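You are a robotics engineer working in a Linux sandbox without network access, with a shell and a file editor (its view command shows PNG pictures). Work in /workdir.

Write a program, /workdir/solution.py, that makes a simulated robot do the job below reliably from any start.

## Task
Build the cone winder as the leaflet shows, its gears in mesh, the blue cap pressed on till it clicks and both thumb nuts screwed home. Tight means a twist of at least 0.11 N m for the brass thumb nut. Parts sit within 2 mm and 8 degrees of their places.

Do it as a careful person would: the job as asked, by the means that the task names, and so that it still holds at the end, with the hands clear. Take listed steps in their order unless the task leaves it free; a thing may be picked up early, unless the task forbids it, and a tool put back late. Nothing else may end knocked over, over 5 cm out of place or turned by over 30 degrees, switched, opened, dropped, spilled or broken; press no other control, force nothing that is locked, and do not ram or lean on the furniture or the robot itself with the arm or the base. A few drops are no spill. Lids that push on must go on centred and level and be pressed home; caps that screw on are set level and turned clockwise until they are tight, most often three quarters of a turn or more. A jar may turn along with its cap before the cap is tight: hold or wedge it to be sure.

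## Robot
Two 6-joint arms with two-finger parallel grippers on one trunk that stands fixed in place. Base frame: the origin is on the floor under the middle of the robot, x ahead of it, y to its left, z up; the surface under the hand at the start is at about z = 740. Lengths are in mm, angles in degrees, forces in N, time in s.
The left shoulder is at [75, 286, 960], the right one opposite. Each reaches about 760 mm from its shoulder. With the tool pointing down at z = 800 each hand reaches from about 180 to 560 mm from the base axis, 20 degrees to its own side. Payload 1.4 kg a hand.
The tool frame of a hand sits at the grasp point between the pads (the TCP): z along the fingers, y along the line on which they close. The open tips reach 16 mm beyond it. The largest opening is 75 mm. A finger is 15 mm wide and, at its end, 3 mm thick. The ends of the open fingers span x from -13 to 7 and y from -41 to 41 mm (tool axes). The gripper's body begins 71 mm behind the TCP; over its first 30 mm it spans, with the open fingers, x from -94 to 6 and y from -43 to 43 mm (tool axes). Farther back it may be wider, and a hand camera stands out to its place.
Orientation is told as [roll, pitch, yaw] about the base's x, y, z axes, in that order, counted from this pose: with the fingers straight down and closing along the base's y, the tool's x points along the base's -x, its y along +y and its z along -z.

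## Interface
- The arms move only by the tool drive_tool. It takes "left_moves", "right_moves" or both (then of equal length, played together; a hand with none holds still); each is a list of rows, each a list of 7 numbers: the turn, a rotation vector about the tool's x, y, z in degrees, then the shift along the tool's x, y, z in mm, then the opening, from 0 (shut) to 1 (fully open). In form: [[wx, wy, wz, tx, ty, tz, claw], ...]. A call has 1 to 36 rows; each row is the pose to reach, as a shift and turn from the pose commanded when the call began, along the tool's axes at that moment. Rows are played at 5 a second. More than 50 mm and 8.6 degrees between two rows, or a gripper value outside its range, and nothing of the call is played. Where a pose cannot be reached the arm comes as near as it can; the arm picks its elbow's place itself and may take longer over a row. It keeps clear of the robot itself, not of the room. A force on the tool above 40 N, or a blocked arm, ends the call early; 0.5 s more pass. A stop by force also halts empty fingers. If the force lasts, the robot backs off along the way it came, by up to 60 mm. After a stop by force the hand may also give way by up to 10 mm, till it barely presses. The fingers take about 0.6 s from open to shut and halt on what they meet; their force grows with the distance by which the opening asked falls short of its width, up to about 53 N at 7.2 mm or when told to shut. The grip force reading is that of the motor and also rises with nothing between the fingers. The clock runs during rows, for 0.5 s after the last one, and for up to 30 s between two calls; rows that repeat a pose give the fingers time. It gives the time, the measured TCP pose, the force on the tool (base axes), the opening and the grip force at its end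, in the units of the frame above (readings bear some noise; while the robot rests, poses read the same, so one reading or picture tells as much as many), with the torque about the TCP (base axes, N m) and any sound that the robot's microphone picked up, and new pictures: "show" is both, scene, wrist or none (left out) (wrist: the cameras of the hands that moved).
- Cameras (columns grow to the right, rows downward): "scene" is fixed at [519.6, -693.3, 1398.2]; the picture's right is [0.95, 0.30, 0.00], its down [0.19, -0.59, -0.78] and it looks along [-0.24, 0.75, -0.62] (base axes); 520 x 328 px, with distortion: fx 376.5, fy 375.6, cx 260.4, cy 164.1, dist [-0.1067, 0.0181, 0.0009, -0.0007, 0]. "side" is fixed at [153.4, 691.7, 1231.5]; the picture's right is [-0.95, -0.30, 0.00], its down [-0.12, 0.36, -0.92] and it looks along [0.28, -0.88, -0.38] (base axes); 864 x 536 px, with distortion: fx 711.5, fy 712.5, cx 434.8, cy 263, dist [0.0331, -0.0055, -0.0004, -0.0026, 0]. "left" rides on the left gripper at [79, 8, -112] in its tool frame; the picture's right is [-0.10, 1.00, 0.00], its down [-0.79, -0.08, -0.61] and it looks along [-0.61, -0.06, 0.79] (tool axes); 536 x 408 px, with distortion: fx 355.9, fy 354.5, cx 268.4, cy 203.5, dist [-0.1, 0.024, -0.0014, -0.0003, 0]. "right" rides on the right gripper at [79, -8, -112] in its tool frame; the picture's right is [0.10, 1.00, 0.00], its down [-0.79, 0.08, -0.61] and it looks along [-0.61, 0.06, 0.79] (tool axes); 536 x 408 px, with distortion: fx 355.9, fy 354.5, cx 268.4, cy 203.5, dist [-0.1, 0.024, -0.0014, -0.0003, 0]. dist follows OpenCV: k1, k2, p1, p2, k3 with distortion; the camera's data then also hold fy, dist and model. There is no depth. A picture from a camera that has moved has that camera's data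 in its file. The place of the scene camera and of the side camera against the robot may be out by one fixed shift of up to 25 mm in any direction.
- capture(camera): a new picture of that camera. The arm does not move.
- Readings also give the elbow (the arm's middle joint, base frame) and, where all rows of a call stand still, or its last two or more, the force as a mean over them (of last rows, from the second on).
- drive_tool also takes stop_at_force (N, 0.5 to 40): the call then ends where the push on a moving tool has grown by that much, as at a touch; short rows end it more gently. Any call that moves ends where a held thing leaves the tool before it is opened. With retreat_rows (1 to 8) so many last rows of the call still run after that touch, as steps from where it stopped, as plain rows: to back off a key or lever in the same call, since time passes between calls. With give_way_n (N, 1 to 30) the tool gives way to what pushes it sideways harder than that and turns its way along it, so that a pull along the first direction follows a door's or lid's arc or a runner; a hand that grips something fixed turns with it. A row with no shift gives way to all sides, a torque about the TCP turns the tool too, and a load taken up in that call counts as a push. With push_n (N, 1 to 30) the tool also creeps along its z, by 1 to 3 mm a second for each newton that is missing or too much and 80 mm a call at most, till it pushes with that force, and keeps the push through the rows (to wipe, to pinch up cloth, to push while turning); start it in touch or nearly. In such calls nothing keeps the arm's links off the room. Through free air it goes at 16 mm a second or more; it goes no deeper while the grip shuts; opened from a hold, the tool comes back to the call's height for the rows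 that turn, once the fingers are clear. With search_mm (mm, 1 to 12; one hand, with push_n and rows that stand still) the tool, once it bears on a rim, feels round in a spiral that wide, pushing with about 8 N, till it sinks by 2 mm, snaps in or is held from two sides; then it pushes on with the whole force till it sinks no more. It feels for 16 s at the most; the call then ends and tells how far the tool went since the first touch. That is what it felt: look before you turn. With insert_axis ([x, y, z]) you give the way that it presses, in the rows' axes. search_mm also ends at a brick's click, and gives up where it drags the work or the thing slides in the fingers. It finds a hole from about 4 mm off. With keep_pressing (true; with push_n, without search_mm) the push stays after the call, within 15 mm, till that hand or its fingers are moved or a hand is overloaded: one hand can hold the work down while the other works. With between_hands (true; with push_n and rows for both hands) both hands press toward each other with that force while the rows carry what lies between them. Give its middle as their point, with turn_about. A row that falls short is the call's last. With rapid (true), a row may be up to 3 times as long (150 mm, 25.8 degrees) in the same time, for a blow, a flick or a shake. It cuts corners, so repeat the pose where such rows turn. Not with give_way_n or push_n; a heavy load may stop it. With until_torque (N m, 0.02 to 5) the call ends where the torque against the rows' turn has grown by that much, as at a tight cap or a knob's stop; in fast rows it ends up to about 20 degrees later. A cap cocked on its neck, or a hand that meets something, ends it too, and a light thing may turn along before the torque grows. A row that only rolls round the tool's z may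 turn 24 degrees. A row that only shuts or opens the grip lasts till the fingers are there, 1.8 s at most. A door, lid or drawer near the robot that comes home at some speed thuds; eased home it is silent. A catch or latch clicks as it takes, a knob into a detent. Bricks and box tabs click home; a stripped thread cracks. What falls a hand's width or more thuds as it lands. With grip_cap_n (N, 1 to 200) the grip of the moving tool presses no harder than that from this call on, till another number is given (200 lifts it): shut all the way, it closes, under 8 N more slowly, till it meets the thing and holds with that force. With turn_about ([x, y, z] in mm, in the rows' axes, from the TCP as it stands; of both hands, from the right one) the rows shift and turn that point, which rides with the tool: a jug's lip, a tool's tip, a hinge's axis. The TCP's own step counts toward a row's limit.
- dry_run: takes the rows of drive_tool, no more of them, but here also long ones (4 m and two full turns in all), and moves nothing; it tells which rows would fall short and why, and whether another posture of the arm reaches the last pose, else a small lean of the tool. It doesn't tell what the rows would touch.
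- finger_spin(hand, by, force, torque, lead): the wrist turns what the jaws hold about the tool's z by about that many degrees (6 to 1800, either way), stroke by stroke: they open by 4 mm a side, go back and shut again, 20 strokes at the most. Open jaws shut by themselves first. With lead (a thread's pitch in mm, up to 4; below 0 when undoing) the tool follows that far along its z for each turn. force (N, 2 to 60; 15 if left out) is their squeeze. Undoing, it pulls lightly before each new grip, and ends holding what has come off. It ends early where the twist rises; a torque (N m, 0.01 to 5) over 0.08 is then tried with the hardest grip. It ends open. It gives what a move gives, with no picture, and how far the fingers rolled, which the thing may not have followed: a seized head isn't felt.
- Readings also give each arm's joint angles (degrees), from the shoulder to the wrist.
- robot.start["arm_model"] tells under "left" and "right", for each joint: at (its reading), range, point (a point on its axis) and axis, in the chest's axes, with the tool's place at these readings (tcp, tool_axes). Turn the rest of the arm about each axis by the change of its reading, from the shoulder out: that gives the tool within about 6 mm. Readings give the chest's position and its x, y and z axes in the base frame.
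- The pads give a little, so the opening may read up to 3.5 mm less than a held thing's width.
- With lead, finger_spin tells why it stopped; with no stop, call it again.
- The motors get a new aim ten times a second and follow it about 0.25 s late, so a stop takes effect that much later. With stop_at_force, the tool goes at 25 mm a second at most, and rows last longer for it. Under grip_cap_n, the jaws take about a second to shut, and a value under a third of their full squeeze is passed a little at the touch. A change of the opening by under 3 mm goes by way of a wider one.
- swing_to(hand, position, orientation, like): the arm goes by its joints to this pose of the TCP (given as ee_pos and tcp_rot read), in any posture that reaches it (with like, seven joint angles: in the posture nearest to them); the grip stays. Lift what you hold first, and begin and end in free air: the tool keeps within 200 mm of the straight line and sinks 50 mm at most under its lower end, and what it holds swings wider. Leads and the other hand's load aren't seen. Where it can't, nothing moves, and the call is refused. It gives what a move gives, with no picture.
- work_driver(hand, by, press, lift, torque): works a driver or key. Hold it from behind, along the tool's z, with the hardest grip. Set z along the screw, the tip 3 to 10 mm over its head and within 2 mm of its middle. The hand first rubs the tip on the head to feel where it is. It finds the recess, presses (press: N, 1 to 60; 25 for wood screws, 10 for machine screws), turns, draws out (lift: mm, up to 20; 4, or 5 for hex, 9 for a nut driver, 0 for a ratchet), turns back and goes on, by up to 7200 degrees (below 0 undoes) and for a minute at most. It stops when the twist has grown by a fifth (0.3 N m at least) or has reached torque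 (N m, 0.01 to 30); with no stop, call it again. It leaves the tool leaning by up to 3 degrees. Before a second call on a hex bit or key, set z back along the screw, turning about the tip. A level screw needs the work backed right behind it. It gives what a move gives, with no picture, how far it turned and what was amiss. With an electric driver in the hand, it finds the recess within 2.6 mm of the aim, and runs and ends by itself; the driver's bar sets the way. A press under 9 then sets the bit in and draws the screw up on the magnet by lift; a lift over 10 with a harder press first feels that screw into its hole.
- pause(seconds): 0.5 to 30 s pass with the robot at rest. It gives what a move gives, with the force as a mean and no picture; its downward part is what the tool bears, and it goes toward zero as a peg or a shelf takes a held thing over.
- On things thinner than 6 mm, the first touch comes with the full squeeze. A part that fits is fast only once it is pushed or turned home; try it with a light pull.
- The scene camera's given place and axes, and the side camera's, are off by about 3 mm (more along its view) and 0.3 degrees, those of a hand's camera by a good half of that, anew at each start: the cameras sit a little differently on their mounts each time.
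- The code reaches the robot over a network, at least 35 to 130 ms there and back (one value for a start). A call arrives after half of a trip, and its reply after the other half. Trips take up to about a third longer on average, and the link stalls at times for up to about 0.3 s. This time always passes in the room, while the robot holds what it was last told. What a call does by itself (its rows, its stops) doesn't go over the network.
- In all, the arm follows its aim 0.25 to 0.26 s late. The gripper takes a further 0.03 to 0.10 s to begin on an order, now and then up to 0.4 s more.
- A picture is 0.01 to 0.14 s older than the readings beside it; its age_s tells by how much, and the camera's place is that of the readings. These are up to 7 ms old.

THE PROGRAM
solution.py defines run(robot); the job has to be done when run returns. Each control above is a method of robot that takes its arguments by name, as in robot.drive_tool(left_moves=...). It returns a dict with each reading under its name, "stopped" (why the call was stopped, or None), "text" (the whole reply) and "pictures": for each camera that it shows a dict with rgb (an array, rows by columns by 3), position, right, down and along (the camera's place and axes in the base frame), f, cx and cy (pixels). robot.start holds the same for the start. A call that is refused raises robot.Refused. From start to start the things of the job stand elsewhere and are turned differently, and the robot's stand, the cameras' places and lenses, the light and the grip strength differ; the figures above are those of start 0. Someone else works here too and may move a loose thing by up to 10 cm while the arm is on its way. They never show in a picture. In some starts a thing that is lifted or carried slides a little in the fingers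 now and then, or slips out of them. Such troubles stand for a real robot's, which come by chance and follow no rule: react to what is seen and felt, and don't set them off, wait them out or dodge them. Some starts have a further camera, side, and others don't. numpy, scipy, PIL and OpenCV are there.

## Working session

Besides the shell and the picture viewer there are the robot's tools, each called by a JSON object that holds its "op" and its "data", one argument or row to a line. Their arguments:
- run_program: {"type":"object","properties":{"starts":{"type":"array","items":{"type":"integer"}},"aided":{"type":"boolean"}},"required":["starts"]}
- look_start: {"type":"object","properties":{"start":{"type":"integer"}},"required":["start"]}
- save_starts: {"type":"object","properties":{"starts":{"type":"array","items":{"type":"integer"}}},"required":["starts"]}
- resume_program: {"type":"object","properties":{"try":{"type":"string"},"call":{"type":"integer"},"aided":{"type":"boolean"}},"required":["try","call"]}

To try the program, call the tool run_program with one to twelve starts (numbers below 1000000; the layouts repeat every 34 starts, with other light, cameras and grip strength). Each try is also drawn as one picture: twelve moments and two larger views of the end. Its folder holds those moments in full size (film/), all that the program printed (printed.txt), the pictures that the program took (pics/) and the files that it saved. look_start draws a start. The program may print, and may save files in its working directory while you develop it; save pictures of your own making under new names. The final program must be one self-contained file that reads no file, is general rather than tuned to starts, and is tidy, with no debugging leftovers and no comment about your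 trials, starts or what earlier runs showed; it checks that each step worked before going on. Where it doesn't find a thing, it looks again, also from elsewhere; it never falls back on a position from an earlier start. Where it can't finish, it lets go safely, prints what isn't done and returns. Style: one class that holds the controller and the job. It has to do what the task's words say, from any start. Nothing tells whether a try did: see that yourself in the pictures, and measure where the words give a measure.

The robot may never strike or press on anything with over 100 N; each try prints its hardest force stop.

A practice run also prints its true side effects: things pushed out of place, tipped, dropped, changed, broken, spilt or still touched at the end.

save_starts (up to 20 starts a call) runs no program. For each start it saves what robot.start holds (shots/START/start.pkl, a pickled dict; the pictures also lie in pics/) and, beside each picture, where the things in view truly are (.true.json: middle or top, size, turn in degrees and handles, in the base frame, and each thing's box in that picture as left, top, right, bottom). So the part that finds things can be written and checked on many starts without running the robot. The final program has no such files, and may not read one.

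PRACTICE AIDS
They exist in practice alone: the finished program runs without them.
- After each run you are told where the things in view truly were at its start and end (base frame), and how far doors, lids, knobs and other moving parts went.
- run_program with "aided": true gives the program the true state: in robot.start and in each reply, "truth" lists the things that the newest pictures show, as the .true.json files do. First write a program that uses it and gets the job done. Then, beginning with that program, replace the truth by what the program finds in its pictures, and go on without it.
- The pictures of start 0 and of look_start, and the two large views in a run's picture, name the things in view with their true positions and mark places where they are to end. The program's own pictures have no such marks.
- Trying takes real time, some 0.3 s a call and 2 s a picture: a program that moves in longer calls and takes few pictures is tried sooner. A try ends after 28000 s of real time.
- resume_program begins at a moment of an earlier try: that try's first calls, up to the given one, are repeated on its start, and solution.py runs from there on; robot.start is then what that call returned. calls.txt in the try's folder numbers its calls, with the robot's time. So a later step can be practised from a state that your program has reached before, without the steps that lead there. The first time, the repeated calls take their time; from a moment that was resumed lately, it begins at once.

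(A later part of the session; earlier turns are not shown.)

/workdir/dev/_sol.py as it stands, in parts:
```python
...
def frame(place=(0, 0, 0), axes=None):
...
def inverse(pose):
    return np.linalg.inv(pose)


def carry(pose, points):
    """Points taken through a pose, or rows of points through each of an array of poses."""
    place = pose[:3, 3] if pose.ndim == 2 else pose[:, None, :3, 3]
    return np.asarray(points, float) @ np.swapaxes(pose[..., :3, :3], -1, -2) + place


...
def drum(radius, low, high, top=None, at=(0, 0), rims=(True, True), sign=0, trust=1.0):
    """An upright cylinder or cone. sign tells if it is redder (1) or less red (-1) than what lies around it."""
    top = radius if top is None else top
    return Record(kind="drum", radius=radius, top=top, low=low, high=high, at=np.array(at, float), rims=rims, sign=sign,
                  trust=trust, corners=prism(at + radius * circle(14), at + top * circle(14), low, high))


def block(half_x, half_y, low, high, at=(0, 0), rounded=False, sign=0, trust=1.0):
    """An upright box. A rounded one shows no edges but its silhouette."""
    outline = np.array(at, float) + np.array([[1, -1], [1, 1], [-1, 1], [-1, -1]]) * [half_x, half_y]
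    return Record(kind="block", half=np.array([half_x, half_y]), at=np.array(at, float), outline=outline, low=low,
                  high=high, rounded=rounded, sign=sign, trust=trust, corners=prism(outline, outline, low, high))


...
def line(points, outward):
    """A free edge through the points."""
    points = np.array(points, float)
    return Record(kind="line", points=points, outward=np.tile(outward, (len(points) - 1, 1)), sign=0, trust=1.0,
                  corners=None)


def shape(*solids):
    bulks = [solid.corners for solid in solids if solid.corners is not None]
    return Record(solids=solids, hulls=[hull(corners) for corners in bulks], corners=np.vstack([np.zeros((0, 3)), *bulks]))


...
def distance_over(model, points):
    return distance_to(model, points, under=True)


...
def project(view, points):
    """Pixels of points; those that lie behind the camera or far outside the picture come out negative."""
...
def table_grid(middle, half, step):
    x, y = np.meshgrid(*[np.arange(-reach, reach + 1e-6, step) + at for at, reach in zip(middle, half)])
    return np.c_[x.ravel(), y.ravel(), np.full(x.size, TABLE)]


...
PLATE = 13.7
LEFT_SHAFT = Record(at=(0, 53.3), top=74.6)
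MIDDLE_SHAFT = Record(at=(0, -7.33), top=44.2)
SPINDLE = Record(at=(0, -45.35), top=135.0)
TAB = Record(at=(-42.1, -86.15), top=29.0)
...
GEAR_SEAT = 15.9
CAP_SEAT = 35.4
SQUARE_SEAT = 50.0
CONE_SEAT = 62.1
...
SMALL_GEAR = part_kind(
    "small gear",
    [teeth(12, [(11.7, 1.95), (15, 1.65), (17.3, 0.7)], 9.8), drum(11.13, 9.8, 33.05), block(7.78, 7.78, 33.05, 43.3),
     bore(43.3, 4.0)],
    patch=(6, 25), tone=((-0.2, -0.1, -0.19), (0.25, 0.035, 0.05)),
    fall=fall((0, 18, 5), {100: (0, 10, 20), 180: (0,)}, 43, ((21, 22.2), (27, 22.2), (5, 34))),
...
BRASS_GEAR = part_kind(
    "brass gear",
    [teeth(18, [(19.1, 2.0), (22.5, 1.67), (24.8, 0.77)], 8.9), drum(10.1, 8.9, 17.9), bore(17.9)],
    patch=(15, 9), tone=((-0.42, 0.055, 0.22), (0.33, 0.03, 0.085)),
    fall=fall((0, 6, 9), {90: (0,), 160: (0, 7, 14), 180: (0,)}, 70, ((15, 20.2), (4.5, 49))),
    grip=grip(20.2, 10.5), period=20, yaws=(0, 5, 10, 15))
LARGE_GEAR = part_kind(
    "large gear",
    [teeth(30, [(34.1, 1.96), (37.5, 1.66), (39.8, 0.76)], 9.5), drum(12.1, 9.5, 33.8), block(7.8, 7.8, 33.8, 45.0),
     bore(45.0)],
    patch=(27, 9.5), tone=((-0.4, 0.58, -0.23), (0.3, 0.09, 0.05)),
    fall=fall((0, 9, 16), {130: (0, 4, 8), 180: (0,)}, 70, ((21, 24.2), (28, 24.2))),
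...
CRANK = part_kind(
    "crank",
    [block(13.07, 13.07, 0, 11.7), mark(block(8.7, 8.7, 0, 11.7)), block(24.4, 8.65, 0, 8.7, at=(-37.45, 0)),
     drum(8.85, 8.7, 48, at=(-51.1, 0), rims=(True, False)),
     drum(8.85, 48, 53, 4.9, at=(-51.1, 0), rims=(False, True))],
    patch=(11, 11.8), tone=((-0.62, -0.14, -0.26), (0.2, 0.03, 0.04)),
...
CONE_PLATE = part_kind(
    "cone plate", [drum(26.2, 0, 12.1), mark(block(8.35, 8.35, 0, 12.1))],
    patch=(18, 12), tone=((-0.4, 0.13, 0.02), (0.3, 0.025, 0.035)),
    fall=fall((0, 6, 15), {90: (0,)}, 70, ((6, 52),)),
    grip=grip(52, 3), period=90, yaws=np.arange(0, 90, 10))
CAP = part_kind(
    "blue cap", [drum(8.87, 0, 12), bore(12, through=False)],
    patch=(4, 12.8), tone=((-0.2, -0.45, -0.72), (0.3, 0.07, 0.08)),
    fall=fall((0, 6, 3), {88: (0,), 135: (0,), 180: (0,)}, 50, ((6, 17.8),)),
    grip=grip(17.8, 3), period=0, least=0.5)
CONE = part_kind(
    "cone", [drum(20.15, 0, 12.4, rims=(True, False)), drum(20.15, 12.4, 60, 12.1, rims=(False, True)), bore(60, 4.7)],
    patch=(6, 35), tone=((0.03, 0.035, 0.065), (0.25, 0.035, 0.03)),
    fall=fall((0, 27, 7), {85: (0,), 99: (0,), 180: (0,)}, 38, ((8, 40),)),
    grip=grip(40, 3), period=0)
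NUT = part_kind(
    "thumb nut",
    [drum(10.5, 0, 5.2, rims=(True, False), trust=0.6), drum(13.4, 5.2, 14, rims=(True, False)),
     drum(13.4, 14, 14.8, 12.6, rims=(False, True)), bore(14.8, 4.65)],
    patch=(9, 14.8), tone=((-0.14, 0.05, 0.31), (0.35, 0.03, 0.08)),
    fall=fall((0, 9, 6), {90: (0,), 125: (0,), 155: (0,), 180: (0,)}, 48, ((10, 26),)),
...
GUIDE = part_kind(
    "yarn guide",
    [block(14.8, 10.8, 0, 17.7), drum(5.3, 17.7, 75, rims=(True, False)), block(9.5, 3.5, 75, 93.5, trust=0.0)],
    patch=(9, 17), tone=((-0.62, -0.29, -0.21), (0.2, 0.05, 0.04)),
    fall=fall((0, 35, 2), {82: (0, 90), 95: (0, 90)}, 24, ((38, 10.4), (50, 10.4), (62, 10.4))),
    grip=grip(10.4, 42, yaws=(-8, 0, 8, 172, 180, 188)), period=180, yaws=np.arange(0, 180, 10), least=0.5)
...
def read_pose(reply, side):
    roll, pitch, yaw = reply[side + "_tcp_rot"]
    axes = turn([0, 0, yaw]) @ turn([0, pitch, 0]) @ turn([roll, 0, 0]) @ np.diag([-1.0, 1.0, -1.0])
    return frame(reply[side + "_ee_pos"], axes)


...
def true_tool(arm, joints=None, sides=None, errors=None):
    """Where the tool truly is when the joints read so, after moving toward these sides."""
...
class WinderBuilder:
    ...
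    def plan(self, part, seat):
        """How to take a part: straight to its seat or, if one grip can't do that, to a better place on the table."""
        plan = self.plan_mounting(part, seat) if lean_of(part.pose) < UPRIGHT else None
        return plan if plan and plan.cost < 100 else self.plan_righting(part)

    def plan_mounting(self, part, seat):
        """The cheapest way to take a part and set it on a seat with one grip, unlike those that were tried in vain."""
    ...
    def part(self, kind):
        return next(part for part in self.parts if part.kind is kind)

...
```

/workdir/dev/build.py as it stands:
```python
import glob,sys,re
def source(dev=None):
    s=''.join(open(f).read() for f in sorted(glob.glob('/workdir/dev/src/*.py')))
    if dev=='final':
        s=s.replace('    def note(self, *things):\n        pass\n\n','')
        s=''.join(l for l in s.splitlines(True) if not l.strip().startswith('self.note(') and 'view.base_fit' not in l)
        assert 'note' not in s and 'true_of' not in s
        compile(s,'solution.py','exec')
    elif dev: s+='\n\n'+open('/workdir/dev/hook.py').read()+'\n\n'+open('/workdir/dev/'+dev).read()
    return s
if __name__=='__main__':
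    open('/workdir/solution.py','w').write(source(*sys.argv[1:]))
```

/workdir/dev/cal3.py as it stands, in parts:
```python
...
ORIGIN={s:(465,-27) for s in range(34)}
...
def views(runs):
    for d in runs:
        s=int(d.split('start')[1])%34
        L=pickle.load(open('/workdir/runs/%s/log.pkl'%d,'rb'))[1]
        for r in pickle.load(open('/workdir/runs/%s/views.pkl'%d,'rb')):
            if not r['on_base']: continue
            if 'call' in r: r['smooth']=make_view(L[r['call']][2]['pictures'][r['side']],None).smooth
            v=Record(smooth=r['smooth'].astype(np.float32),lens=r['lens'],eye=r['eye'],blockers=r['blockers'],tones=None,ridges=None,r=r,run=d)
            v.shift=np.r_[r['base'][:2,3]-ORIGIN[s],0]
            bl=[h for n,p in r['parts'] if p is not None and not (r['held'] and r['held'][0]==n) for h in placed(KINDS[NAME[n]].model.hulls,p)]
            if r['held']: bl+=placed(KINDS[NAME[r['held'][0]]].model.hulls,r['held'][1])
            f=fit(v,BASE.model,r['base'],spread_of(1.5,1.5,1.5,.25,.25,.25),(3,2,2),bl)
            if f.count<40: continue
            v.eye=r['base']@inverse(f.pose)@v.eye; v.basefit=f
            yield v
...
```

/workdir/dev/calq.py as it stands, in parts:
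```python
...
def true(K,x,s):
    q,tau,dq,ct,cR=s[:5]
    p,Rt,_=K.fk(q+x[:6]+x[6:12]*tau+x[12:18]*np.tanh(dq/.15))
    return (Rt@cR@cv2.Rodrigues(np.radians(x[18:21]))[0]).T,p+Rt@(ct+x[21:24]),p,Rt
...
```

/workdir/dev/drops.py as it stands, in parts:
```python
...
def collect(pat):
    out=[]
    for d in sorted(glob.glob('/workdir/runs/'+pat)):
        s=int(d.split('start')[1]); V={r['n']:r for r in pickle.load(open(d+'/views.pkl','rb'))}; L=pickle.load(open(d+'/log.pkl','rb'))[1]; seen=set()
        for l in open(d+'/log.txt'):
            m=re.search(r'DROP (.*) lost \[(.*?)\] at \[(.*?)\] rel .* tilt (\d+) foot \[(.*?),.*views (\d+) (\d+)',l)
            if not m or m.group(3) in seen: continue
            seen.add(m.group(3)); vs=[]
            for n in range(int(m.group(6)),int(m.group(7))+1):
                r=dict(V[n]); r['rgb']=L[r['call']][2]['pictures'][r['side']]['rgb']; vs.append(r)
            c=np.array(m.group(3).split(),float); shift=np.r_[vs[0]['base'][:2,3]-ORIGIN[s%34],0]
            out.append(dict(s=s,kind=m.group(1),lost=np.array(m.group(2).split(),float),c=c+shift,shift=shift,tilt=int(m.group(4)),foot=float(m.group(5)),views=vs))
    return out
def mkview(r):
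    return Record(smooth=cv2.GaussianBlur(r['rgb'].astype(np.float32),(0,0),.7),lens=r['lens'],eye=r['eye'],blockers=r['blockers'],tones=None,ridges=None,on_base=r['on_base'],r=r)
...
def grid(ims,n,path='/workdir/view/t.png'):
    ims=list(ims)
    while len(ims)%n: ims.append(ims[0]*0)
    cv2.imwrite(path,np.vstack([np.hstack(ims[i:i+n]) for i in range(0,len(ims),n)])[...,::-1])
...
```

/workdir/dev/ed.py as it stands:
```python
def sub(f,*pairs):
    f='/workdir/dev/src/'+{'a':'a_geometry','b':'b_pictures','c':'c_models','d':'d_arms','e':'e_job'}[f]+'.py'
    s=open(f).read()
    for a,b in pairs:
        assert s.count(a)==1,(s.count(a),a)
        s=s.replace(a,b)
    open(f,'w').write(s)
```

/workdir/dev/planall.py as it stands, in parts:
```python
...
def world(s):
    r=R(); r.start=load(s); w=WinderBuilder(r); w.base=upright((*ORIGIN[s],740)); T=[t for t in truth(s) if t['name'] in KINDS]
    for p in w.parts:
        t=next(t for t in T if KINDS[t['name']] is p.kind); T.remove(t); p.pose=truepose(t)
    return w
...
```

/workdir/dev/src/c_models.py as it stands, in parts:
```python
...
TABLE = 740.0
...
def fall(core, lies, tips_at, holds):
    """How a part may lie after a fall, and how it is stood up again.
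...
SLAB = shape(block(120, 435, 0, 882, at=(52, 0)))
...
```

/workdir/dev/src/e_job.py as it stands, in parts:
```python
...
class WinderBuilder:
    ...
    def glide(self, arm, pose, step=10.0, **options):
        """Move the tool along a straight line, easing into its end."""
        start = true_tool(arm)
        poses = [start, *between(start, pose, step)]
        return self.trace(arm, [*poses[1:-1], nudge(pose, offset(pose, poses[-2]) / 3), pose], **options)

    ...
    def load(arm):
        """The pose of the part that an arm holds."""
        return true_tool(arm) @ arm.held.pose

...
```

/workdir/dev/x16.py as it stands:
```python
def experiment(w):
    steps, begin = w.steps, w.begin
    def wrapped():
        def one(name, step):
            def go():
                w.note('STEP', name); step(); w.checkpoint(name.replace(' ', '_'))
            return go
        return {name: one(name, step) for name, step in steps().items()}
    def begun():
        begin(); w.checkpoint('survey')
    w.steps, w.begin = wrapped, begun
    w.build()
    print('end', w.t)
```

```bash
cd /workdir/runs && grep -v "lowered\|located\|  look\|held" 031_start77/log.txt | cut -c1-220 | tail -42; sed -n '/STEP yarn/,$p' 031_start76/log.txt | grep -v "lowered\|located\|  look\|held" | cut -c1-200; cd ../dev; python - <<'EOF'
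import glob,json,numpy as np
P=set(); M=[]
for f in glob.glob('/workdir/shots/*/pics/*scene*.true.json'):
    T=json.load(open(f)); T=T if isinstance(T,list) else T.get('things',T)
    pegs=[t['centre'] for t in T if 'peg' in t['name']]
    if pegs: P.add((min(p[0] for p in pegs),max(p[0] for p in pegs),min(p[1] for p in pegs),max(p[1] for p in pegs)))
    M+=[t['centre'] for t in T if 'peg' not in t['name']]
print(P); M=np.array(M); print(M.min(0),M.max(0),np.sort(M[:,1])[-8:])
EOF
```

```text
[161 451/727] TROUBLE the brass gear has to be stood up first
[161 451/737] set down [278.4 127.  765.9] -134.14 101.14 -84.26 39.57
[171 490/801]   guess [275.1 164.4 761.1] 179.27 179.14 0.90 0.76 175.37
[171 490/801] examined 15 True T282,159,749 y-146 t180 f740
[171 490/809] plan brass gear left -35.00 -54.00 -54.00 37.15
[171 490/809]   righting 4.50 8 179.14
[172 500/819]   ROBOT ["left hand out of reach, approached as far as the arm can: row 1 (row 1: the arm would meet the robot's body; s"]
[173 501/821]   ROBOT ["left hand out of reach, approached as far as the arm can: row 1 (row 1: the arm would meet the robot's body; s"]
[173 501/821] TROUBLE the left hand didn't get where it was sent
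[175 503/823]   ROBOT ["left hand out of reach, approached as far as the arm can: row 1 (row 1: the arm would meet the robot's body; s"]
[175 503/831] plan brass gear left -35.00 -54.00 -54.00 37.15
[175 503/831]   righting 4.50 8 179.14
[176 512/839]   ROBOT ["left hand out of reach, approached as far as the arm can: row 1 (row 1: the arm would meet the robot's body; s"]
[177 514/840]   ROBOT ["left hand out of reach, approached as far as the arm can: row 1 (row 1: the arm would meet the robot's body; s"]
[177 514/840] TROUBLE the left hand didn't get where it was sent
[179 515/842]   ROBOT ["left hand out of reach, approached as far as the arm can: row 1 (row 1: the arm would meet the robot's body; s"]
[179 515/849] plan brass gear left -35.00 -54.00 -54.00 37.15
[179 515/849]   righting 4.50 8 179.14
[180 524/856]   ROBOT ["left hand out of reach, approached as far as the arm can: row 1 (row 1: the arm would meet the robot's body; s"]
[181 525/857]   ROBOT ["left hand out of reach, approached as far as the arm can: row 1 (row 1: the arm would meet the robot's body; s"]
[181 525/857] TROUBLE the left hand didn't get where it was sent
[183 527/859]   ROBOT ["left hand out of reach, approached as far as the arm can: row 1 (row 1: the arm would meet the robot's body; s"]
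[183 527/866] plan brass gear left -35.00 -54.00 -54.00 37.15
[183 527/866]   righting 4.50 8 179.14
[184 536/875]   ROBOT ["left hand out of reach, approached as far as the arm can: row 1 (row 1: the arm would meet the robot's body; s"]
[185 538/877]   ROBOT ["left hand out of reach, approached as far as the arm can: row 1 (row 1: the arm would meet the robot's body; s"]
[185 538/877] TROUBLE the left hand didn't get where it was sent
[187 539/879]   ROBOT ["left hand out of reach, approached as far as the arm can: row 1 (row 1: the arm would meet the robot's body; s"]
[187 539/887] plan brass gear left -35.00 -54.00 -54.00 37.15
[187 539/887]   righting 4.50 8 179.14
[188 549/895]   ROBOT ["left hand out of reach, approached as far as the arm can: row 1 (row 1: the arm would meet the robot's body; s"]
[189 550/897]   ROBOT ["left hand out of reach, approached as far as the arm can: row 1 (row 1: the arm would meet the robot's body; s"]
[189 550/897] TROUBLE the left hand didn't get where it was sent
[189 550/897] FAILED the left hand didn't get where it was sent
[190 551/898]   ROBOT ["left hand out of reach, approached as far as the arm can: row 1 (row 1: the arm would meet the robot's body; s"]
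[190 551/898] TROUBLE the left hand didn't get where it was sent
[192 553/900]   ROBOT ["left hand out of reach, approached as far as the arm can: row 1 (row 1: the arm would meet the robot's body; s"]
[193 554/902]   ROBOT ["left hand out of reach, approached as far as the arm can: row 1 (row 1: the arm would meet the robot's body; s"]
[193 554/902] TROUBLE the left hand didn't get where it was sent
[195 555/904]   ROBOT ["left hand out of reach, approached as far as the arm can: row 1 (row 1: the arm would meet the robot's body; s"]
[196 556/906]   ROBOT ["left hand out of reach, approached as far as the arm can: row 1 (row 1: the arm would meet the robot's body; s"]
[196 556/906] TROUBLE the left hand didn't get where it was sent
[384 691/1165] STEP yarn guide
[384 691/1167] plan yarn guide right 0.00 75.63 -82.00 2.47
[392 707/1188] at grip 0.56 [-0.9 -0.4  0.3 -0.3  0.1  0.1]
[396 709/1201]   INJECTED at row 3 [407.6, -213.1, 834.9]
[397 713/1201]   ROBOT []
[397 713/1201] TROUBLE the yarn guide slipped out of the fingers
[401 717/1208] seated yarn guide 0.11 11.03 [ 0.2  0.2 11.1 -0.   0.1  1. ] T408,-219,787 y-138 t0 f740
[403 719/1223] sightings [([396.0, -216.0, 740.0], 1, np.float64(0.62)), ([392.0, -220.0, 742.0], 12, np.float64(0.32)), ([399.0, -214.0, 745.0], 19, np.float64(0.32))] T408,-219,787 y-138 t0 f740
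[407 741/1251]   guess [ 396.6 -216.   739.5] 0.17 0.13 0.74 0.74 112.69
[407 741/1251] examined 15 True T408,-219,787 y-138 t0 f740
[407 741/1253] plan yarn guide right 0.00 50.83 -82.00 2.24
[414 751/1266] at grip 0.58 [-0.7 -1.3 -0.6 -0.  -0.  -0.3]
[422 763/1289]   hole 0 0 [-0.9 -0.1] [-0.9  0.2] -1.74
[427 770/1300]   hole 1 0 [1.1 2.1] [1.3 0.2] 11.29
[434 778/1313] seated yarn guide 0.49 39.93 [ -0.    0.6   3.2   0.1   0.  178.6] T423,-113,801 y88 t0 f754
[434 778/1313] CHECKPOINT yarn_guide
{(380.0, 500.0, 265.0, 305.0), (380.0, 420.0, 215.0, 295.0), (480.0, 560.0, 165.0, 245.0), (380.0, 460.0, 215.0, 295.0), (480.0, 520.0, 265.0, 345.0), (430.0, 510.0, 265.0, 345.0), (430.0, 470.0, 215.0, 295.0), (380.0, 420.0, 265.0, 345.0), (380.0, 460.0, 265.0, 345.0), (430.0, 510.0, 215.0, 295.0), (480.0, 560.0, 265.0, 345.0)}
[ 235. -363.  746.] [630. 225. 787.] [184. 185. 188. 192. 194. 198. 203. 225.]
```

View /workdir/runs/031_start77/film.png

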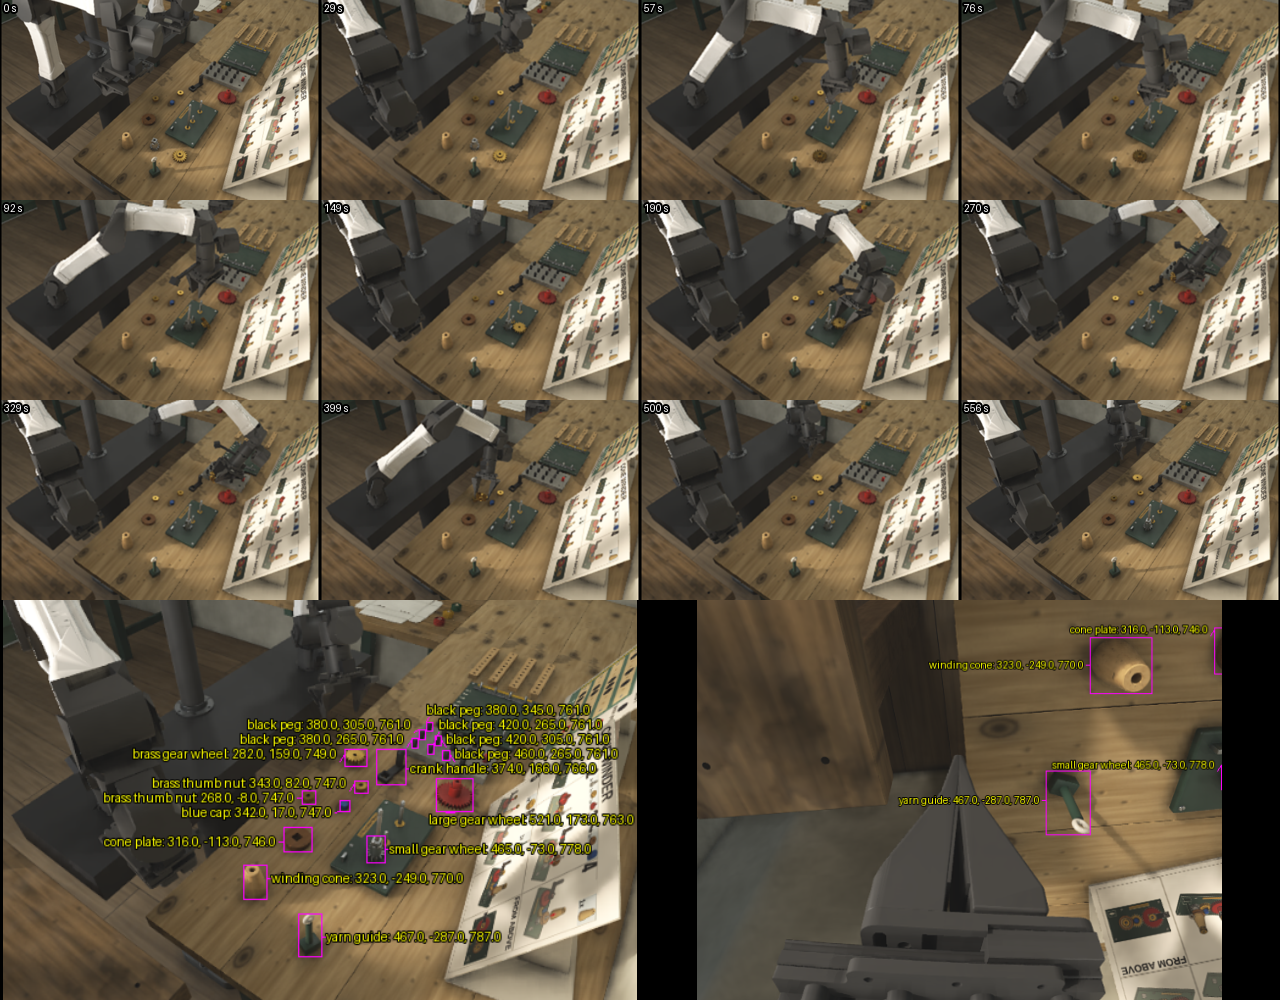

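```bash
cd /workdir/dev && python - <<'EOF'
import glob,json,pickle,numpy as np
from cal3 import ORIGIN
L=pickle.load(open('/workdir/runs/031_start77/log.pkl','rb'))[1]
for i in range(165,176):
    n,kw,r=L[i]
    if 'time' in r: print(i,n,len(kw.get('left_moves',[])),r['left_ee_pos'],r['left_tcp_rot'],r['left_joint angles'],r['left_elbow'],[l for l in r['text'].split('\n') if 'reach' in l])
S=pickle.load(open('/workdir/runs/031_start77/log.pkl','rb'))[0]; print(S['arm_model']['left']['range'])
seen=set()
for f in sorted(glob.glob('/workdir/shots/*/pics/*scene*.true.json')):
    s=int(f.split('/')[3])%34
    if s in seen: continue
    seen.add(s)
    T=json.load(open(f)); T=T if isinstance(T,list) else T.get('things',T)
    pegs=np.array([t['centre'] for t in T if 'peg' in t['name']])[:,:2]-ORIGIN[s]; M=np.array([t['centre'] for t in T if 'peg' not in t['name']])[:,:2]-ORIGIN[s]
    print(s,np.round(ORIGIN[s]),pegs.min(0).round(),M.min(0).round(),M.max(0).round(),end=' | ' if len(seen)%2 else '\n')
EOF
```

```text
165 drive_tool 6 [277.8, 104.1, 809.5] [7.1, 27.0, -78.2] [54.7, 44.1, 0.0, 94.6, 63.6, 107.0, -21.9] [180.3, 131.3, 1149.1] []
166 drive_tool 1 [278.4, 104.1, 824.2] [7.3, 26.8, -77.9] [54.6, 42.2, 0.0, 94.0, 65.9, 107.1, -21.7] [173.2, 139.3, 1155.8] []
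167 drive_tool 12 [277.6, 101.9, 819.7] [-0.3, -4.6, -33.8] [41.3, 20.3, 0.0, 118.5, 36.6, 90.3, 7.5] [143.4, 224.3, 1207.5] []
169 drive_tool 9 [217.6, 168.2, 856.1] [-1.6, -30.1, -30.2] [41.0, -28.4, 0.0, 157.0, 21.5, 93.9, 9.4] [-18.7, 369.1, 1192.2] []
171 drive_tool 2 [218.1, 168.3, 857.1] [-1.6, -30.4, -30.1] [40.9, -28.8, 0.0, 157.1, 21.5, 93.8, 9.3] [-22.9, 371.0, 1190.9] ["left hand out of reach, approached as far as the arm can: row 1 (row 1: the arm would meet the robot's body; short by 19.0 mm and 0.0 degrees)"]
172 drive_tool 16 [218.4, 167.4, 858.6] [-1.6, -30.8, -30.2] [41.1, -29.2, 0.0, 157.1, 21.5, 94.0, 9.3] [-20.8, 370.5, 1192.4] ["left hand out of reach, approached as far as the arm can: row 1 (row 1: the arm would meet the robot's body; short by 42.0 mm and 1.0 degrees)"]
173 drive_tool 1 [218.5, 167.4, 858.5] [-1.5, -30.8, -30.4] [41.2, -29.1, 0.0, 157.0, 21.5, 94.1, 9.3] [-19.6, 369.4, 1189.8] []
174 drive_tool 5 [219.4, 167.4, 859.7] [-1.7, -31.1, -30.1] [40.9, -29.5, 0.0, 157.0, 21.5, 93.9, 9.2] [-23.1, 372.2, 1187.9] ["left hand out of reach, approached as far as the arm can: row 1 (row 1: the arm would meet the robot's body; short by 18.0 mm and 2.0 degrees)"]
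175 drive_tool 2 [219.5, 167.6, 859.7] [-1.7, -31.2, -30.1] [40.9, -29.5, 0.0, 157.1, 21.5, 93.9, 9.2] [-23.1, 372.2, 1187.9] ["left hand out of reach, approached as far as the arm can: row 1 (row 1: the arm would meet the robot's body; short by 21.0 mm and 0.0 degrees)"]
[[-148.0, 173.0], [-88.0, 118.0], [0.0, 0.0], [2.0, 175.0], [-88.0, 88.0], [2.0, 178.0], [-118.0, 118.0]]
0 [465 -27] [-85. 292.] [-219. -257.] [ 14. 188.] | 1 [465 -27] [-85. 292.] [-220. -251.] [ 64. 185.]
10 [565 -27] [-85. 292.] [-192. -234.] [ 65. 184.] | 11 [465 -77] [-85. 292.] [-200. -236.] [ 62. 186.]
12 [515 -27] [-85. 292.] [-225. -245.] [ 28. 225.] | 13 [465 -27] [-85. 292.] [-230. -212.] [ 54. 215.]
14 [465 -27] [-85. 292.] [-214. -237.] [ 51. 211.] | 15 [515 -27] [-85. 292.] [-215. -268.] [ 39. 210.]
16 [465 -77] [-85. 292.] [-197. -236.] [ 48. 210.] | 17 [465 -27] [-85. 292.] [-209. -232.] [ 57. 209.]
18 [465 -27] [-85. 292.] [-218. -234.] [ 41. 186.] | 19 [515 -77] [-85. 292.] [-220. -230.] [ 49. 191.]
2 [ 565 -127] [-85. 292.] [-219. -229.] [ 56. 213.] | 20 [465 -27] [-85. 292.] [-215. -263.] [ 76. 230.]
21 [465 -27] [-85. 292.] [-189. -272.] [ 52. 186.] | 22 [465 -27] [-85. 292.] [-211. -256.] [ 72. 199.]
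23 [515 -77] [-85. 292.] [-220. -286.] [ 59. 191.] | 24 [565 -27] [-85. 292.] [-183. -288.] [ 41. 221.]
25 [565 -27] [-85. 292.] [-199. -233.] [ 26. 192.] | 26 [465 -77] [-85. 292.] [-205. -282.] [ 48. 202.]
27 [465 -27] [-85. 292.] [-194. -265.] [ 36. 211.] | 28 [465 -27] [-85. 292.] [-205. -275.] [100. 202.]
29 [515 -77] [-85. 292.] [-195. -228.] [ 42. 203.] | 3 [465 -27] [-85. 292.] [-225. -236.] [106. 202.]
30 [515 -77] [-85. 292.] [-229. -234.] [ 60. 213.] | 31 [465 -27] [-85. 292.] [-222. -242.] [ 55. 189.]
32 [465 -27] [-85. 292.] [-209. -246.] [ 48. 252.] | 33 [465 -27] [-85. 292.] [-167. -266.] [ 61. 185.]
4 [565 -27] [-85. 292.] [-207. -250.] [ 41. 178.] | 5 [465 -27] [-85. 292.] [-206. -215.] [ 41. 194.]
6 [465 -27] [-85. 292.] [-203. -250.] [ 39. 211.] | 7 [465 -27] [-85. 292.] [-212. -271.] [ 30. 180.]
8 [465 -27] [-85. 292.] [-212. -214.] [ 46. 219.] | 9 [465 -27] [-85. 292.] [-190. -260.] [ 56. 200.]
```

```bash
cd /workdir/dev && export OMP_NUM_THREADS=1 && cat > t10.py <<'EOF'
from lib import *
import glob
R=[];H=[]
for d in sorted(glob.glob('/workdir/runs/02[5-9]_*')+glob.glob('/workdir/runs/03*')):
    try: S,L=pickle.load(open(d+'/log.pkl','rb'))
    except Exception: continue
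    best={}
    for n,kw,r in L:
        if 'time' not in r: continue
        for s in ('left','right'):
            if s+'_moves' not in kw: continue
            T=read_pose(r,s); cam=carry(T,[95,0,-112]); sh=np.array([75,286*(1 if s=='left' else -1)])
            row=(np.linalg.norm(cam[:2]-sh),cam[0],abs(cam[1]),cam[2],r[s+'_joint angles'][3],r[s+'_joint angles'][1])
            (H if "robot's body" in r['text'] else R).append(row)
    del L
R=np.array(R);H=np.array(H); print(np.unique(H.round(-1),axis=0))
print(np.percentile(R,[0,.1,1,5,95,99,99.9,100],axis=0))
print(np.unique(R[R[:,0]<125].round(-1),axis=0))
EOF
timeout 500 python t10.py; grep -l "robot's body" /workdir/runs/*/log.txt
```

```text
[[ 50. 100. 240. 910. 160. -30.]
 [ 50. 130. 270. 930. 150. -10.]
 [ 60. 120. 250. 950. 140. -10.]
 [ 60. 130. 260. 930. 150. -10.]
 [ 70. 140. 300. 940. 150. -10.]]
[[  51.74  -80.59    0.13  773.67   33.5   -37.6 ]
 [  52.61  100.66    0.56  777.1    36.4   -29.5 ]
 [ 144.18  186.03    5.5   798.86   44.8     1.9 ]
 [ 156.02  196.44   18.22  822.98   51.1     4.8 ]
 [ 470.63  468.63  380.41 1078.56  132.5    60.6 ]
 [ 521.05  577.15  391.31 1086.07  143.7    66.3 ]
 [ 556.68  609.42  407.3  1098.08  157.     72.43]
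 [ 558.96  612.8   427.72 1136.39  157.     74.6 ]]
[[ 50. 100. 240. 910. 160. -30.]
 [ 60. 120. 250. 920. 150. -30.]
 [ 60. 130. 260. 920. 150. -20.]
 [ 60. 130. 270. 920. 150. -30.]
 [ 70. 140. 260. 930. 150. -20.]
 [ 90. 170. 270. 910. 150. -10.]
 [100. 170. 250. 920. 140.  -0.]
 [110. 170. 220. 920. 130.  10.]
 [110. 180. 310. 930. 130.  10.]
 [110. 190. 260. 920. 140.  -0.]
 [120. -20. 220. 990. 140. -30.]
 [120. 180. 230. 920. 140.  -0.]
 [120. 180. 240. 930. 130.  10.]
 [120. 190. 250. 930. 130.  10.]]
/workdir/runs/028_start62/log.txt
/workdir/runs/029_start66/log.txt
/workdir/runs/029_start67/log.txt
/workdir/runs/029_start69/log.txt
/workdir/runs/031_start77/log.txt
```

```bash
cd /workdir/dev && export OMP_NUM_THREADS=1 && cat > t11.py <<'EOF'
from drops import *
ims=[]
for d in ['031_start76','029_start73','029_start70','029_start72']:
    V=pickle.load(open('/workdir/runs/%s/views.pkl'%d,'rb')); L=pickle.load(open('/workdir/runs/%s/log.pkl'%d,'rb'))[1]
    r=V[0]; r['rgb']=L[r['call']][2]['pictures'][r['side']]['rgb']; v=mkview(r); b=V[-1]['base'][:3,3]
    x,y=np.meshgrid(np.arange(400,-100,-1.),np.arange(400,-400,-1.),indexing='ij')
    P=np.stack([x+b[0],y+b[1],x*0+TABLE],-1); im=cv2.remap(r['rgb'],project(v,P).astype(np.float32),None,cv2.INTER_LINEAR)
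    for k in range(0,500,50): cv2.line(im,(0,k),(800,k),(0,255,255),1); cv2.putText(im,str(400-k),(2,k+12),0,.4,(0,255,255),1)
    ims.append(im); del L
grid(ims,2)
EOF
python t11.py
```

```text
(no output)
```

View /workdir/view/t.png

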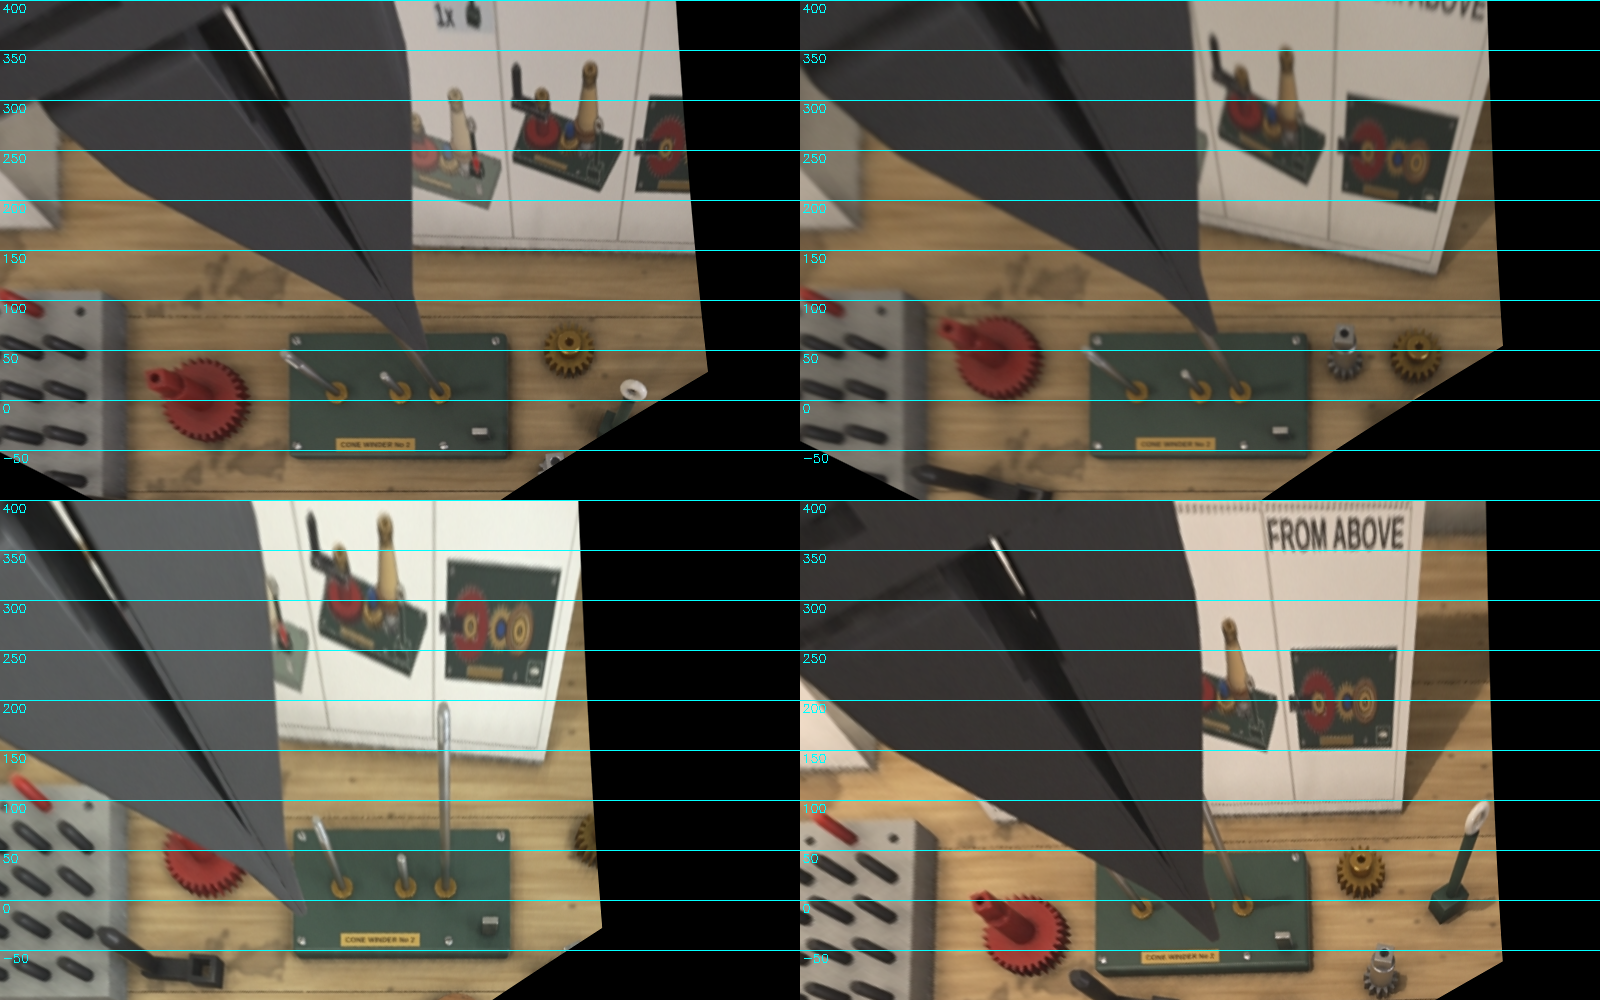

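```bash
cd /workdir/dev && export OMP_NUM_THREADS=1 OPENBLAS_NUM_THREADS=1 && python - <<'EOF'
from ed import sub
sub('c',('''SLAB = shape(block(120, 435, 0, 882, at=(52, 0)))
''','''# What the hands keep clear of: the robot's own slab and shoulders and, counted from the winder's base,
# the other kit on its left and the slanting leaflet behind it.
TRUNK = shape(block(120, 435, 0, 882, at=(52, 0)), *[drum(75, 882, 1020, at=(75, y)) for y in (-286, 286)])
SURROUNDINGS = shape(block(105, 200, 0, 43, at=(0, 480)),
                     *[block(100, 400, 0, high, at=(235 + 0.85 * high, 0)) for high in (20, 60, 100, 140)])
'''),
('''    return np.interp(lean, (0, kind.fall.tips_at / 2, kind.fall.tips_at, 90, 180), (0, 2, 32, 30, 70))''',
 '''    return np.interp(lean, (0, kind.fall.tips_at / 2, kind.fall.tips_at, 90, 100, 180), (0, 2, 32, 30, 46, 75))'''))
sub('d',('''+ np.interp(room, (3, 5, 15), (200, 3, 0))
            + 200 * missed)''','''+ np.interp(room, (3, 5, 15), (200, 3, 0))
            + np.interp(joints[..., 2], (138, 144, 148), (0, 4, 200)) + 200 * missed)'''),
("nears its full stretch or a joint's end; above 100 out of reach","nears full stretch, full fold or a joint's end; above 100 out of reach"))
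sub('e',('distance_over(SLAB, points)','distance_over(TRUNK, points)'),
('''        lowest, highest = points.min((0, 1)), points.max((0, 1))
''','''        lowest, highest = points.min((0, 1)), points.max((0, 1))
        if self.base is not None:
            least = np.minimum(least, distance_over(SURROUNDINGS, carry(inverse(self.base), points)).min(1))
'''),
('for margin in (0, 4, 8, 14, 25)','for margin in (-9, -5, 0, 4, 8, 14, 25)'),
('table_grid(self.base[:2, 3] - (60, 0), (150, 240), 30)','table_grid(self.base[:2, 3] - (75, 15), (135, 225), 30)'),
('''true_tool(arm)[2, 3] + 40))
''','''true_tool(arm)[2, 3] + 40))
                if "robot's body" in self.reply["text"]:
                    self.glide(arm, frame((60, 0, 15)) @ true_tool(arm))
'''))
EOF
timeout 250 python t9.py 72,1,6,26,71,36,43,40,0,44,60; cat planall.py | head -40
```

```text
72 blue cap lean 177/180 at [-70.  94.]: r t45 h-12 z6 b2 c54 > (-120,0) l111 h103 c56 | r t35 h103 z6 b5 c4 > (-150,0) l24 h106 c4 | UP
1 brass gear lean 180/180 at [-119.   52.]: r t-35 h132 z4 b8 c48 > (-120,-150) l95 h83 c44 | r t-20 h83 z4 b8 c2 > (-90,-150) l25 h83 c2 | UP
6 cone lean 105/99 at [-165. -190.]: r t-15 h13 z8 b8 c30 > (-120,-150) l87 h83 c34 | r t-35 h-97 z8 b8 c4 > (-119,-151) l19 h-38 c4 | UP
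26 cone lean 98/99 at [  -9. -181.]: r t15 h-13 z8 b8 c32 > (-60,-180) l82 h-45 c33 | r t-35 h-45 z8 b8 c5 > (-59,-181) l19 h-46 c3 | UP
71 crank lean 94/93 at [-115.  149.]: l t15 h-10 z26 b2 c34 > (-60,150) l71 h33 c34 | r t45 h33 z26 b5 c5 > (-90,-150) l10 h81 c10 | UP
36 yarn guide lean 94/94 at [-170. -177.]: r t-15 h-12 z62 b2 c34 > (-90,-210) l84 h-49 c34 | r t-35 h131 z38 b8 c12 > (-90,-210) l6 h71 c3 | UP
43 yarn guide lean 94/94 at [-138. -206.]: r t-10 h-30 z62 b8 c31 > (-90,-210) l85 h-50 c32 | r t-35 h130 z38 b8 c11 > (-90,-180) l6 h75 c3 | UP
40 cone lean 104/99 at [-181. -284.]: r t0 h60 z8 b8 c46 > (0,-240) l85 h60 c36 | r t-35 h-120 z8 b8 c4 > (0,-238) l19 h-56 c4 | UP
0 small gear lean 96/104 at [  -3. -230.]: r t45 h90 z27 b2 c10 > (-60,-240) l13 h90 c3 | UP
44 blue cap lean 87/86 at [-165.  120.]: l t-25 h-6 z6 b5 c4 > (-120,60) l21 h-43 c5 | UP
60 small gear lean 95/95 at [-125.  -78.]: r t45 h-11 z27 b8 c6 > (-210,-90) l21 h-28 c4 | UP
from cal3 import *
import sys,time
class R: pass
def world(s):
    r=R(); r.start=load(s); w=WinderBuilder(r); w.base=upright((*ORIGIN[s],740)); T=[t for t in truth(s) if t['name'] in KINDS]
    for p in w.parts:
        t=next(t for t in T if KINDS[t['name']] is p.kind); T.remove(t); p.pose=truepose(t)
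    return w
def assembled(w):
    nuts=[(LEFT_SHAFT,63.2),(SPINDLE,123.5)]
    for p in w.parts:
        k=p.kind
        if k is GUIDE: continue
        sh,h=nuts.pop() if k is NUT else {'small gear':(SPINDLE,16),'brass gear':(MIDDLE_SHAFT,16),'large gear':(LEFT_SHAFT,16),'crank':(LEFT_SHAFT,50),'blue cap':(MIDDLE_SHAFT,36),'cone plate':(SPINDLE,50),'cone':(SPINDLE,62)}[k.name]
        p.pose=w.seat(sh.at,h,0,-90).pose
```

```bash
cd /workdir/dev && export OMP_NUM_THREADS=1 OPENBLAS_NUM_THREADS=1 && cat > t12.py <<'EOF'
from planall import *
import _sol
from multiprocessing import Pool
def seats(w): return [(SMALL_GEAR, w.seat(SPINDLE, GEAR_SEAT, drop=36)), (BRASS_GEAR, w.seat(MIDDLE_SHAFT, GEAR_SEAT, period=20)), (LARGE_GEAR, w.seat(LEFT_SHAFT, GEAR_SEAT, period=90)),
             (CRANK, w.seat(LEFT_SHAFT, SQUARE_SEAT, -90, 360)), (CAP, w.seat(MIDDLE_SHAFT, CAP_SEAT)), (CONE_PLATE, w.seat(SPINDLE, SQUARE_SEAT, 0, 90)), (CONE, w.seat(SPINDLE, CONE_SEAT)),
             (NUT, w.seat(LEFT_SHAFT, 70.5)), (NUT, w.seat(SPINDLE, 131)), (GUIDE, w.seat(TAB, PLATE, 90, 180))]
def job(s):
    w=world(s); out='%d %s'%(s,ORIGIN[s].round())
    for kind,seat in seats(w):
        P=[(w.plan_mounting(p,seat),p) for p in w.parts if p.kind is kind and not p.seated]; plan,part=min(P,key=lambda x:x[0].cost)
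        keep=_sol.SURROUNDINGS,_sol.TRUNK; _sol.SURROUNDINGS=shape(block(1,1,0,1,at=(900,0))); _sol.TRUNK=shape(keep[1].solids[0])
        old=w.plan_mounting(part,seat); _sol.SURROUNDINGS,_sol.TRUNK=keep
        out+=' %s%d:%.0f'%(plan.arm.side[0],plan.tilt,plan.cost)+('(was %.0f)'%old.cost if plan.cost>old.cost+.3 else '')
        part.pose,part.seated=seat.pose,True
    return out
if __name__=='__main__':
    for r in Pool(2).imap(job,range(34)): print(r,flush=True)
EOF
timeout 570 python t12.py
```

```text
multiprocessing.pool.RemoteTraceback: 
"""
Traceback (most recent call last):
  File "/workdir/dev/t12.py", line 8, in job
    w=world(s); out='%d %s'%(s,ORIGIN[s].round())
                               ^^^^^^^^^^^^^^^
AttributeError: 'tuple' object has no attribute 'round'. Did you mean: 'count'?
"""

The above exception was the direct cause of the following exception:

Traceback (most recent call last):
  File "/workdir/dev/t12.py", line 17, in <module>
    for r in Pool(2).imap(job,range(34)): print(r,flush=True)
             ~~~~~~~~~~~~^^^^^^^^^^^^^^^
AttributeError: 'tuple' object has no attribute 'round'
```

```bash
cd /workdir/dev && export OMP_NUM_THREADS=1 OPENBLAS_NUM_THREADS=1 && sed -i 's/ORIGIN\[s\].round()/ORIGIN[s]/' t12.py && timeout 570 python t12.py
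```

```text
0 (465, -27) r15:1 r10:2 l15:1 l10:0 r10:4 r25:2 r15:6 l20:1 r15:1 r0:2
1 (465, -27) r15:1 r10:2 l15:1 l10:0 r10:4 r25:2 r10:7 l15:0 r15:1 r0:2
2 (565, -127) r25:2 r40:7 l40:4 r35:2 r35:5 r25:2 r25:7 r30:1 r25:1 r0:2
3 (465, -27) r15:1 r5:4 l15:1 l10:0 r10:4 r25:1 l35:8 l15:0 r15:1 r0:2
4 (565, -27) r30:2 r40:7 l30:2 l30:1 r35:5 r30:2 r30:8 l35:2 r30:2 r30:3
5 (465, -27) r15:1 r10:2 l15:1 l10:0 r10:5 r25:2 r15:6 l15:0 r15:1 r0:2
6 (465, -27) r15:1 r10:2 l15:1 l10:0 r35:4 r25:2 r0:8 l15:0 r15:1 r0:2
7 (465, -27) r15:1 r10:2 l15:1 l10:0 r10:4 r25:1 r15:6 l15:0 r15:1 r0:2
8 (465, -27) r15:1 r10:2 l15:1 l10:0 r10:4 r25:2 r10:7 l15:0 r15:1 r0:2
9 (465, -27) r15:1 r10:2 l15:1 l10:0 r10:3 r25:2 r10:7 l15:0 r15:1 r0:2
10 (565, -27) r30:2 r40:8 l30:2 l30:1 r35:4 r30:2 r30:8 l35:2 r35:2 r30:3
11 (465, -77) r15:1 r5:2 l25:1 l15:1 r5:3 r25:2 r5:7 r15:1 r10:1 r0:2
12 (515, -27) r25:2 r40:8 l25:1 l20:2 l35:5 r30:2 r20:7 l25:1 r25:1 r0:1
13 (465, -27) r15:1 r10:2 l15:1 l10:0 r10:4 r25:2 r10:7 l15:0 r15:1 r0:2
14 (465, -27) r15:1 r10:2 l15:1 l10:0 r10:4 l30:3 r15:6 l15:0 r15:1 r0:2
15 (515, -27) r25:2 r40:7 l25:1 l20:1 r35:4 r25:2 r20:7 l25:1 r25:1 r30:2
16 (465, -77) r15:1 r5:2 l20:1 l15:1 r10:3 r25:2 r10:6 r15:0 r10:1 r0:3
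17 (465, -27) r15:1 r10:2 l15:1 l10:0 r10:4 r25:2 r0:8 l15:0 r15:1 r0:2
18 (465, -27) r15:1 r10:2 l15:1 l5:2 r10:4 r25:2 r15:7 l15:0 r15:1 r0:2
19 (515, -77) r20:1 r10:3 l30:2 l25:1 r0:4 r25:2 r20:7 r25:1 r20:1 r0:1
20 (465, -27) r15:1 r10:2 l15:1 l10:0 r35:5 r25:2 r15:7 l15:0 r15:1 r0:2
21 (465, -27) r15:1 r10:2 l15:1 l10:0 r35:5 r25:2 r0:8 l15:0 r15:1 r0:2
22 (465, -27) r15:1 r10:2 l15:1 l10:0 r10:5 r25:3 r0:8 l15:0 r15:1 r0:2
23 (515, -77) r20:1 r10:5 l30:2 l25:1 r10:4 r25:2 r20:7 r25:1 r20:1 r0:2
24 (565, -27) r30:2 r40:7 l30:2 l30:1 r35:5 r30:2 r30:8 l35:2 r35:2 r30:3
25 (565, -27) r30:2 r40:8 l30:2 l30:1 r35:4 r30:2 r30:8 l35:2 r35:2 r0:2
26 (465, -77) r15:1 r5:2 l20:1 l15:1 r5:4 r25:2 r5:7 r15:0 r10:1 r0:2
27 (465, -27) r15:1 r10:2 l15:1 l10:0 r10:4 r25:2 r10:7 l15:0 r15:1 r0:2
28 (465, -27) r15:1 r10:3 l15:1 l10:0 r10:4 r25:2 r10:7 l15:1 r15:1 r0:2
29 (515, -77) r20:1 r10:3 l30:2 l25:1 r10:4 r25:2 r20:7 r25:1 r35:2 r0:1
30 (515, -77) r20:1 r10:4 l30:2 l25:1 r10:5 r25:1 r20:7 r25:1 r20:1 r0:2
31 (465, -27) r15:1 r10:2 l15:1 l10:0 r0:5 r25:2 r15:6 l15:0 r15:1 r0:2
```

```bash
cd /workdir/dev && python build.py x16.py
```

```text
(no output)
```

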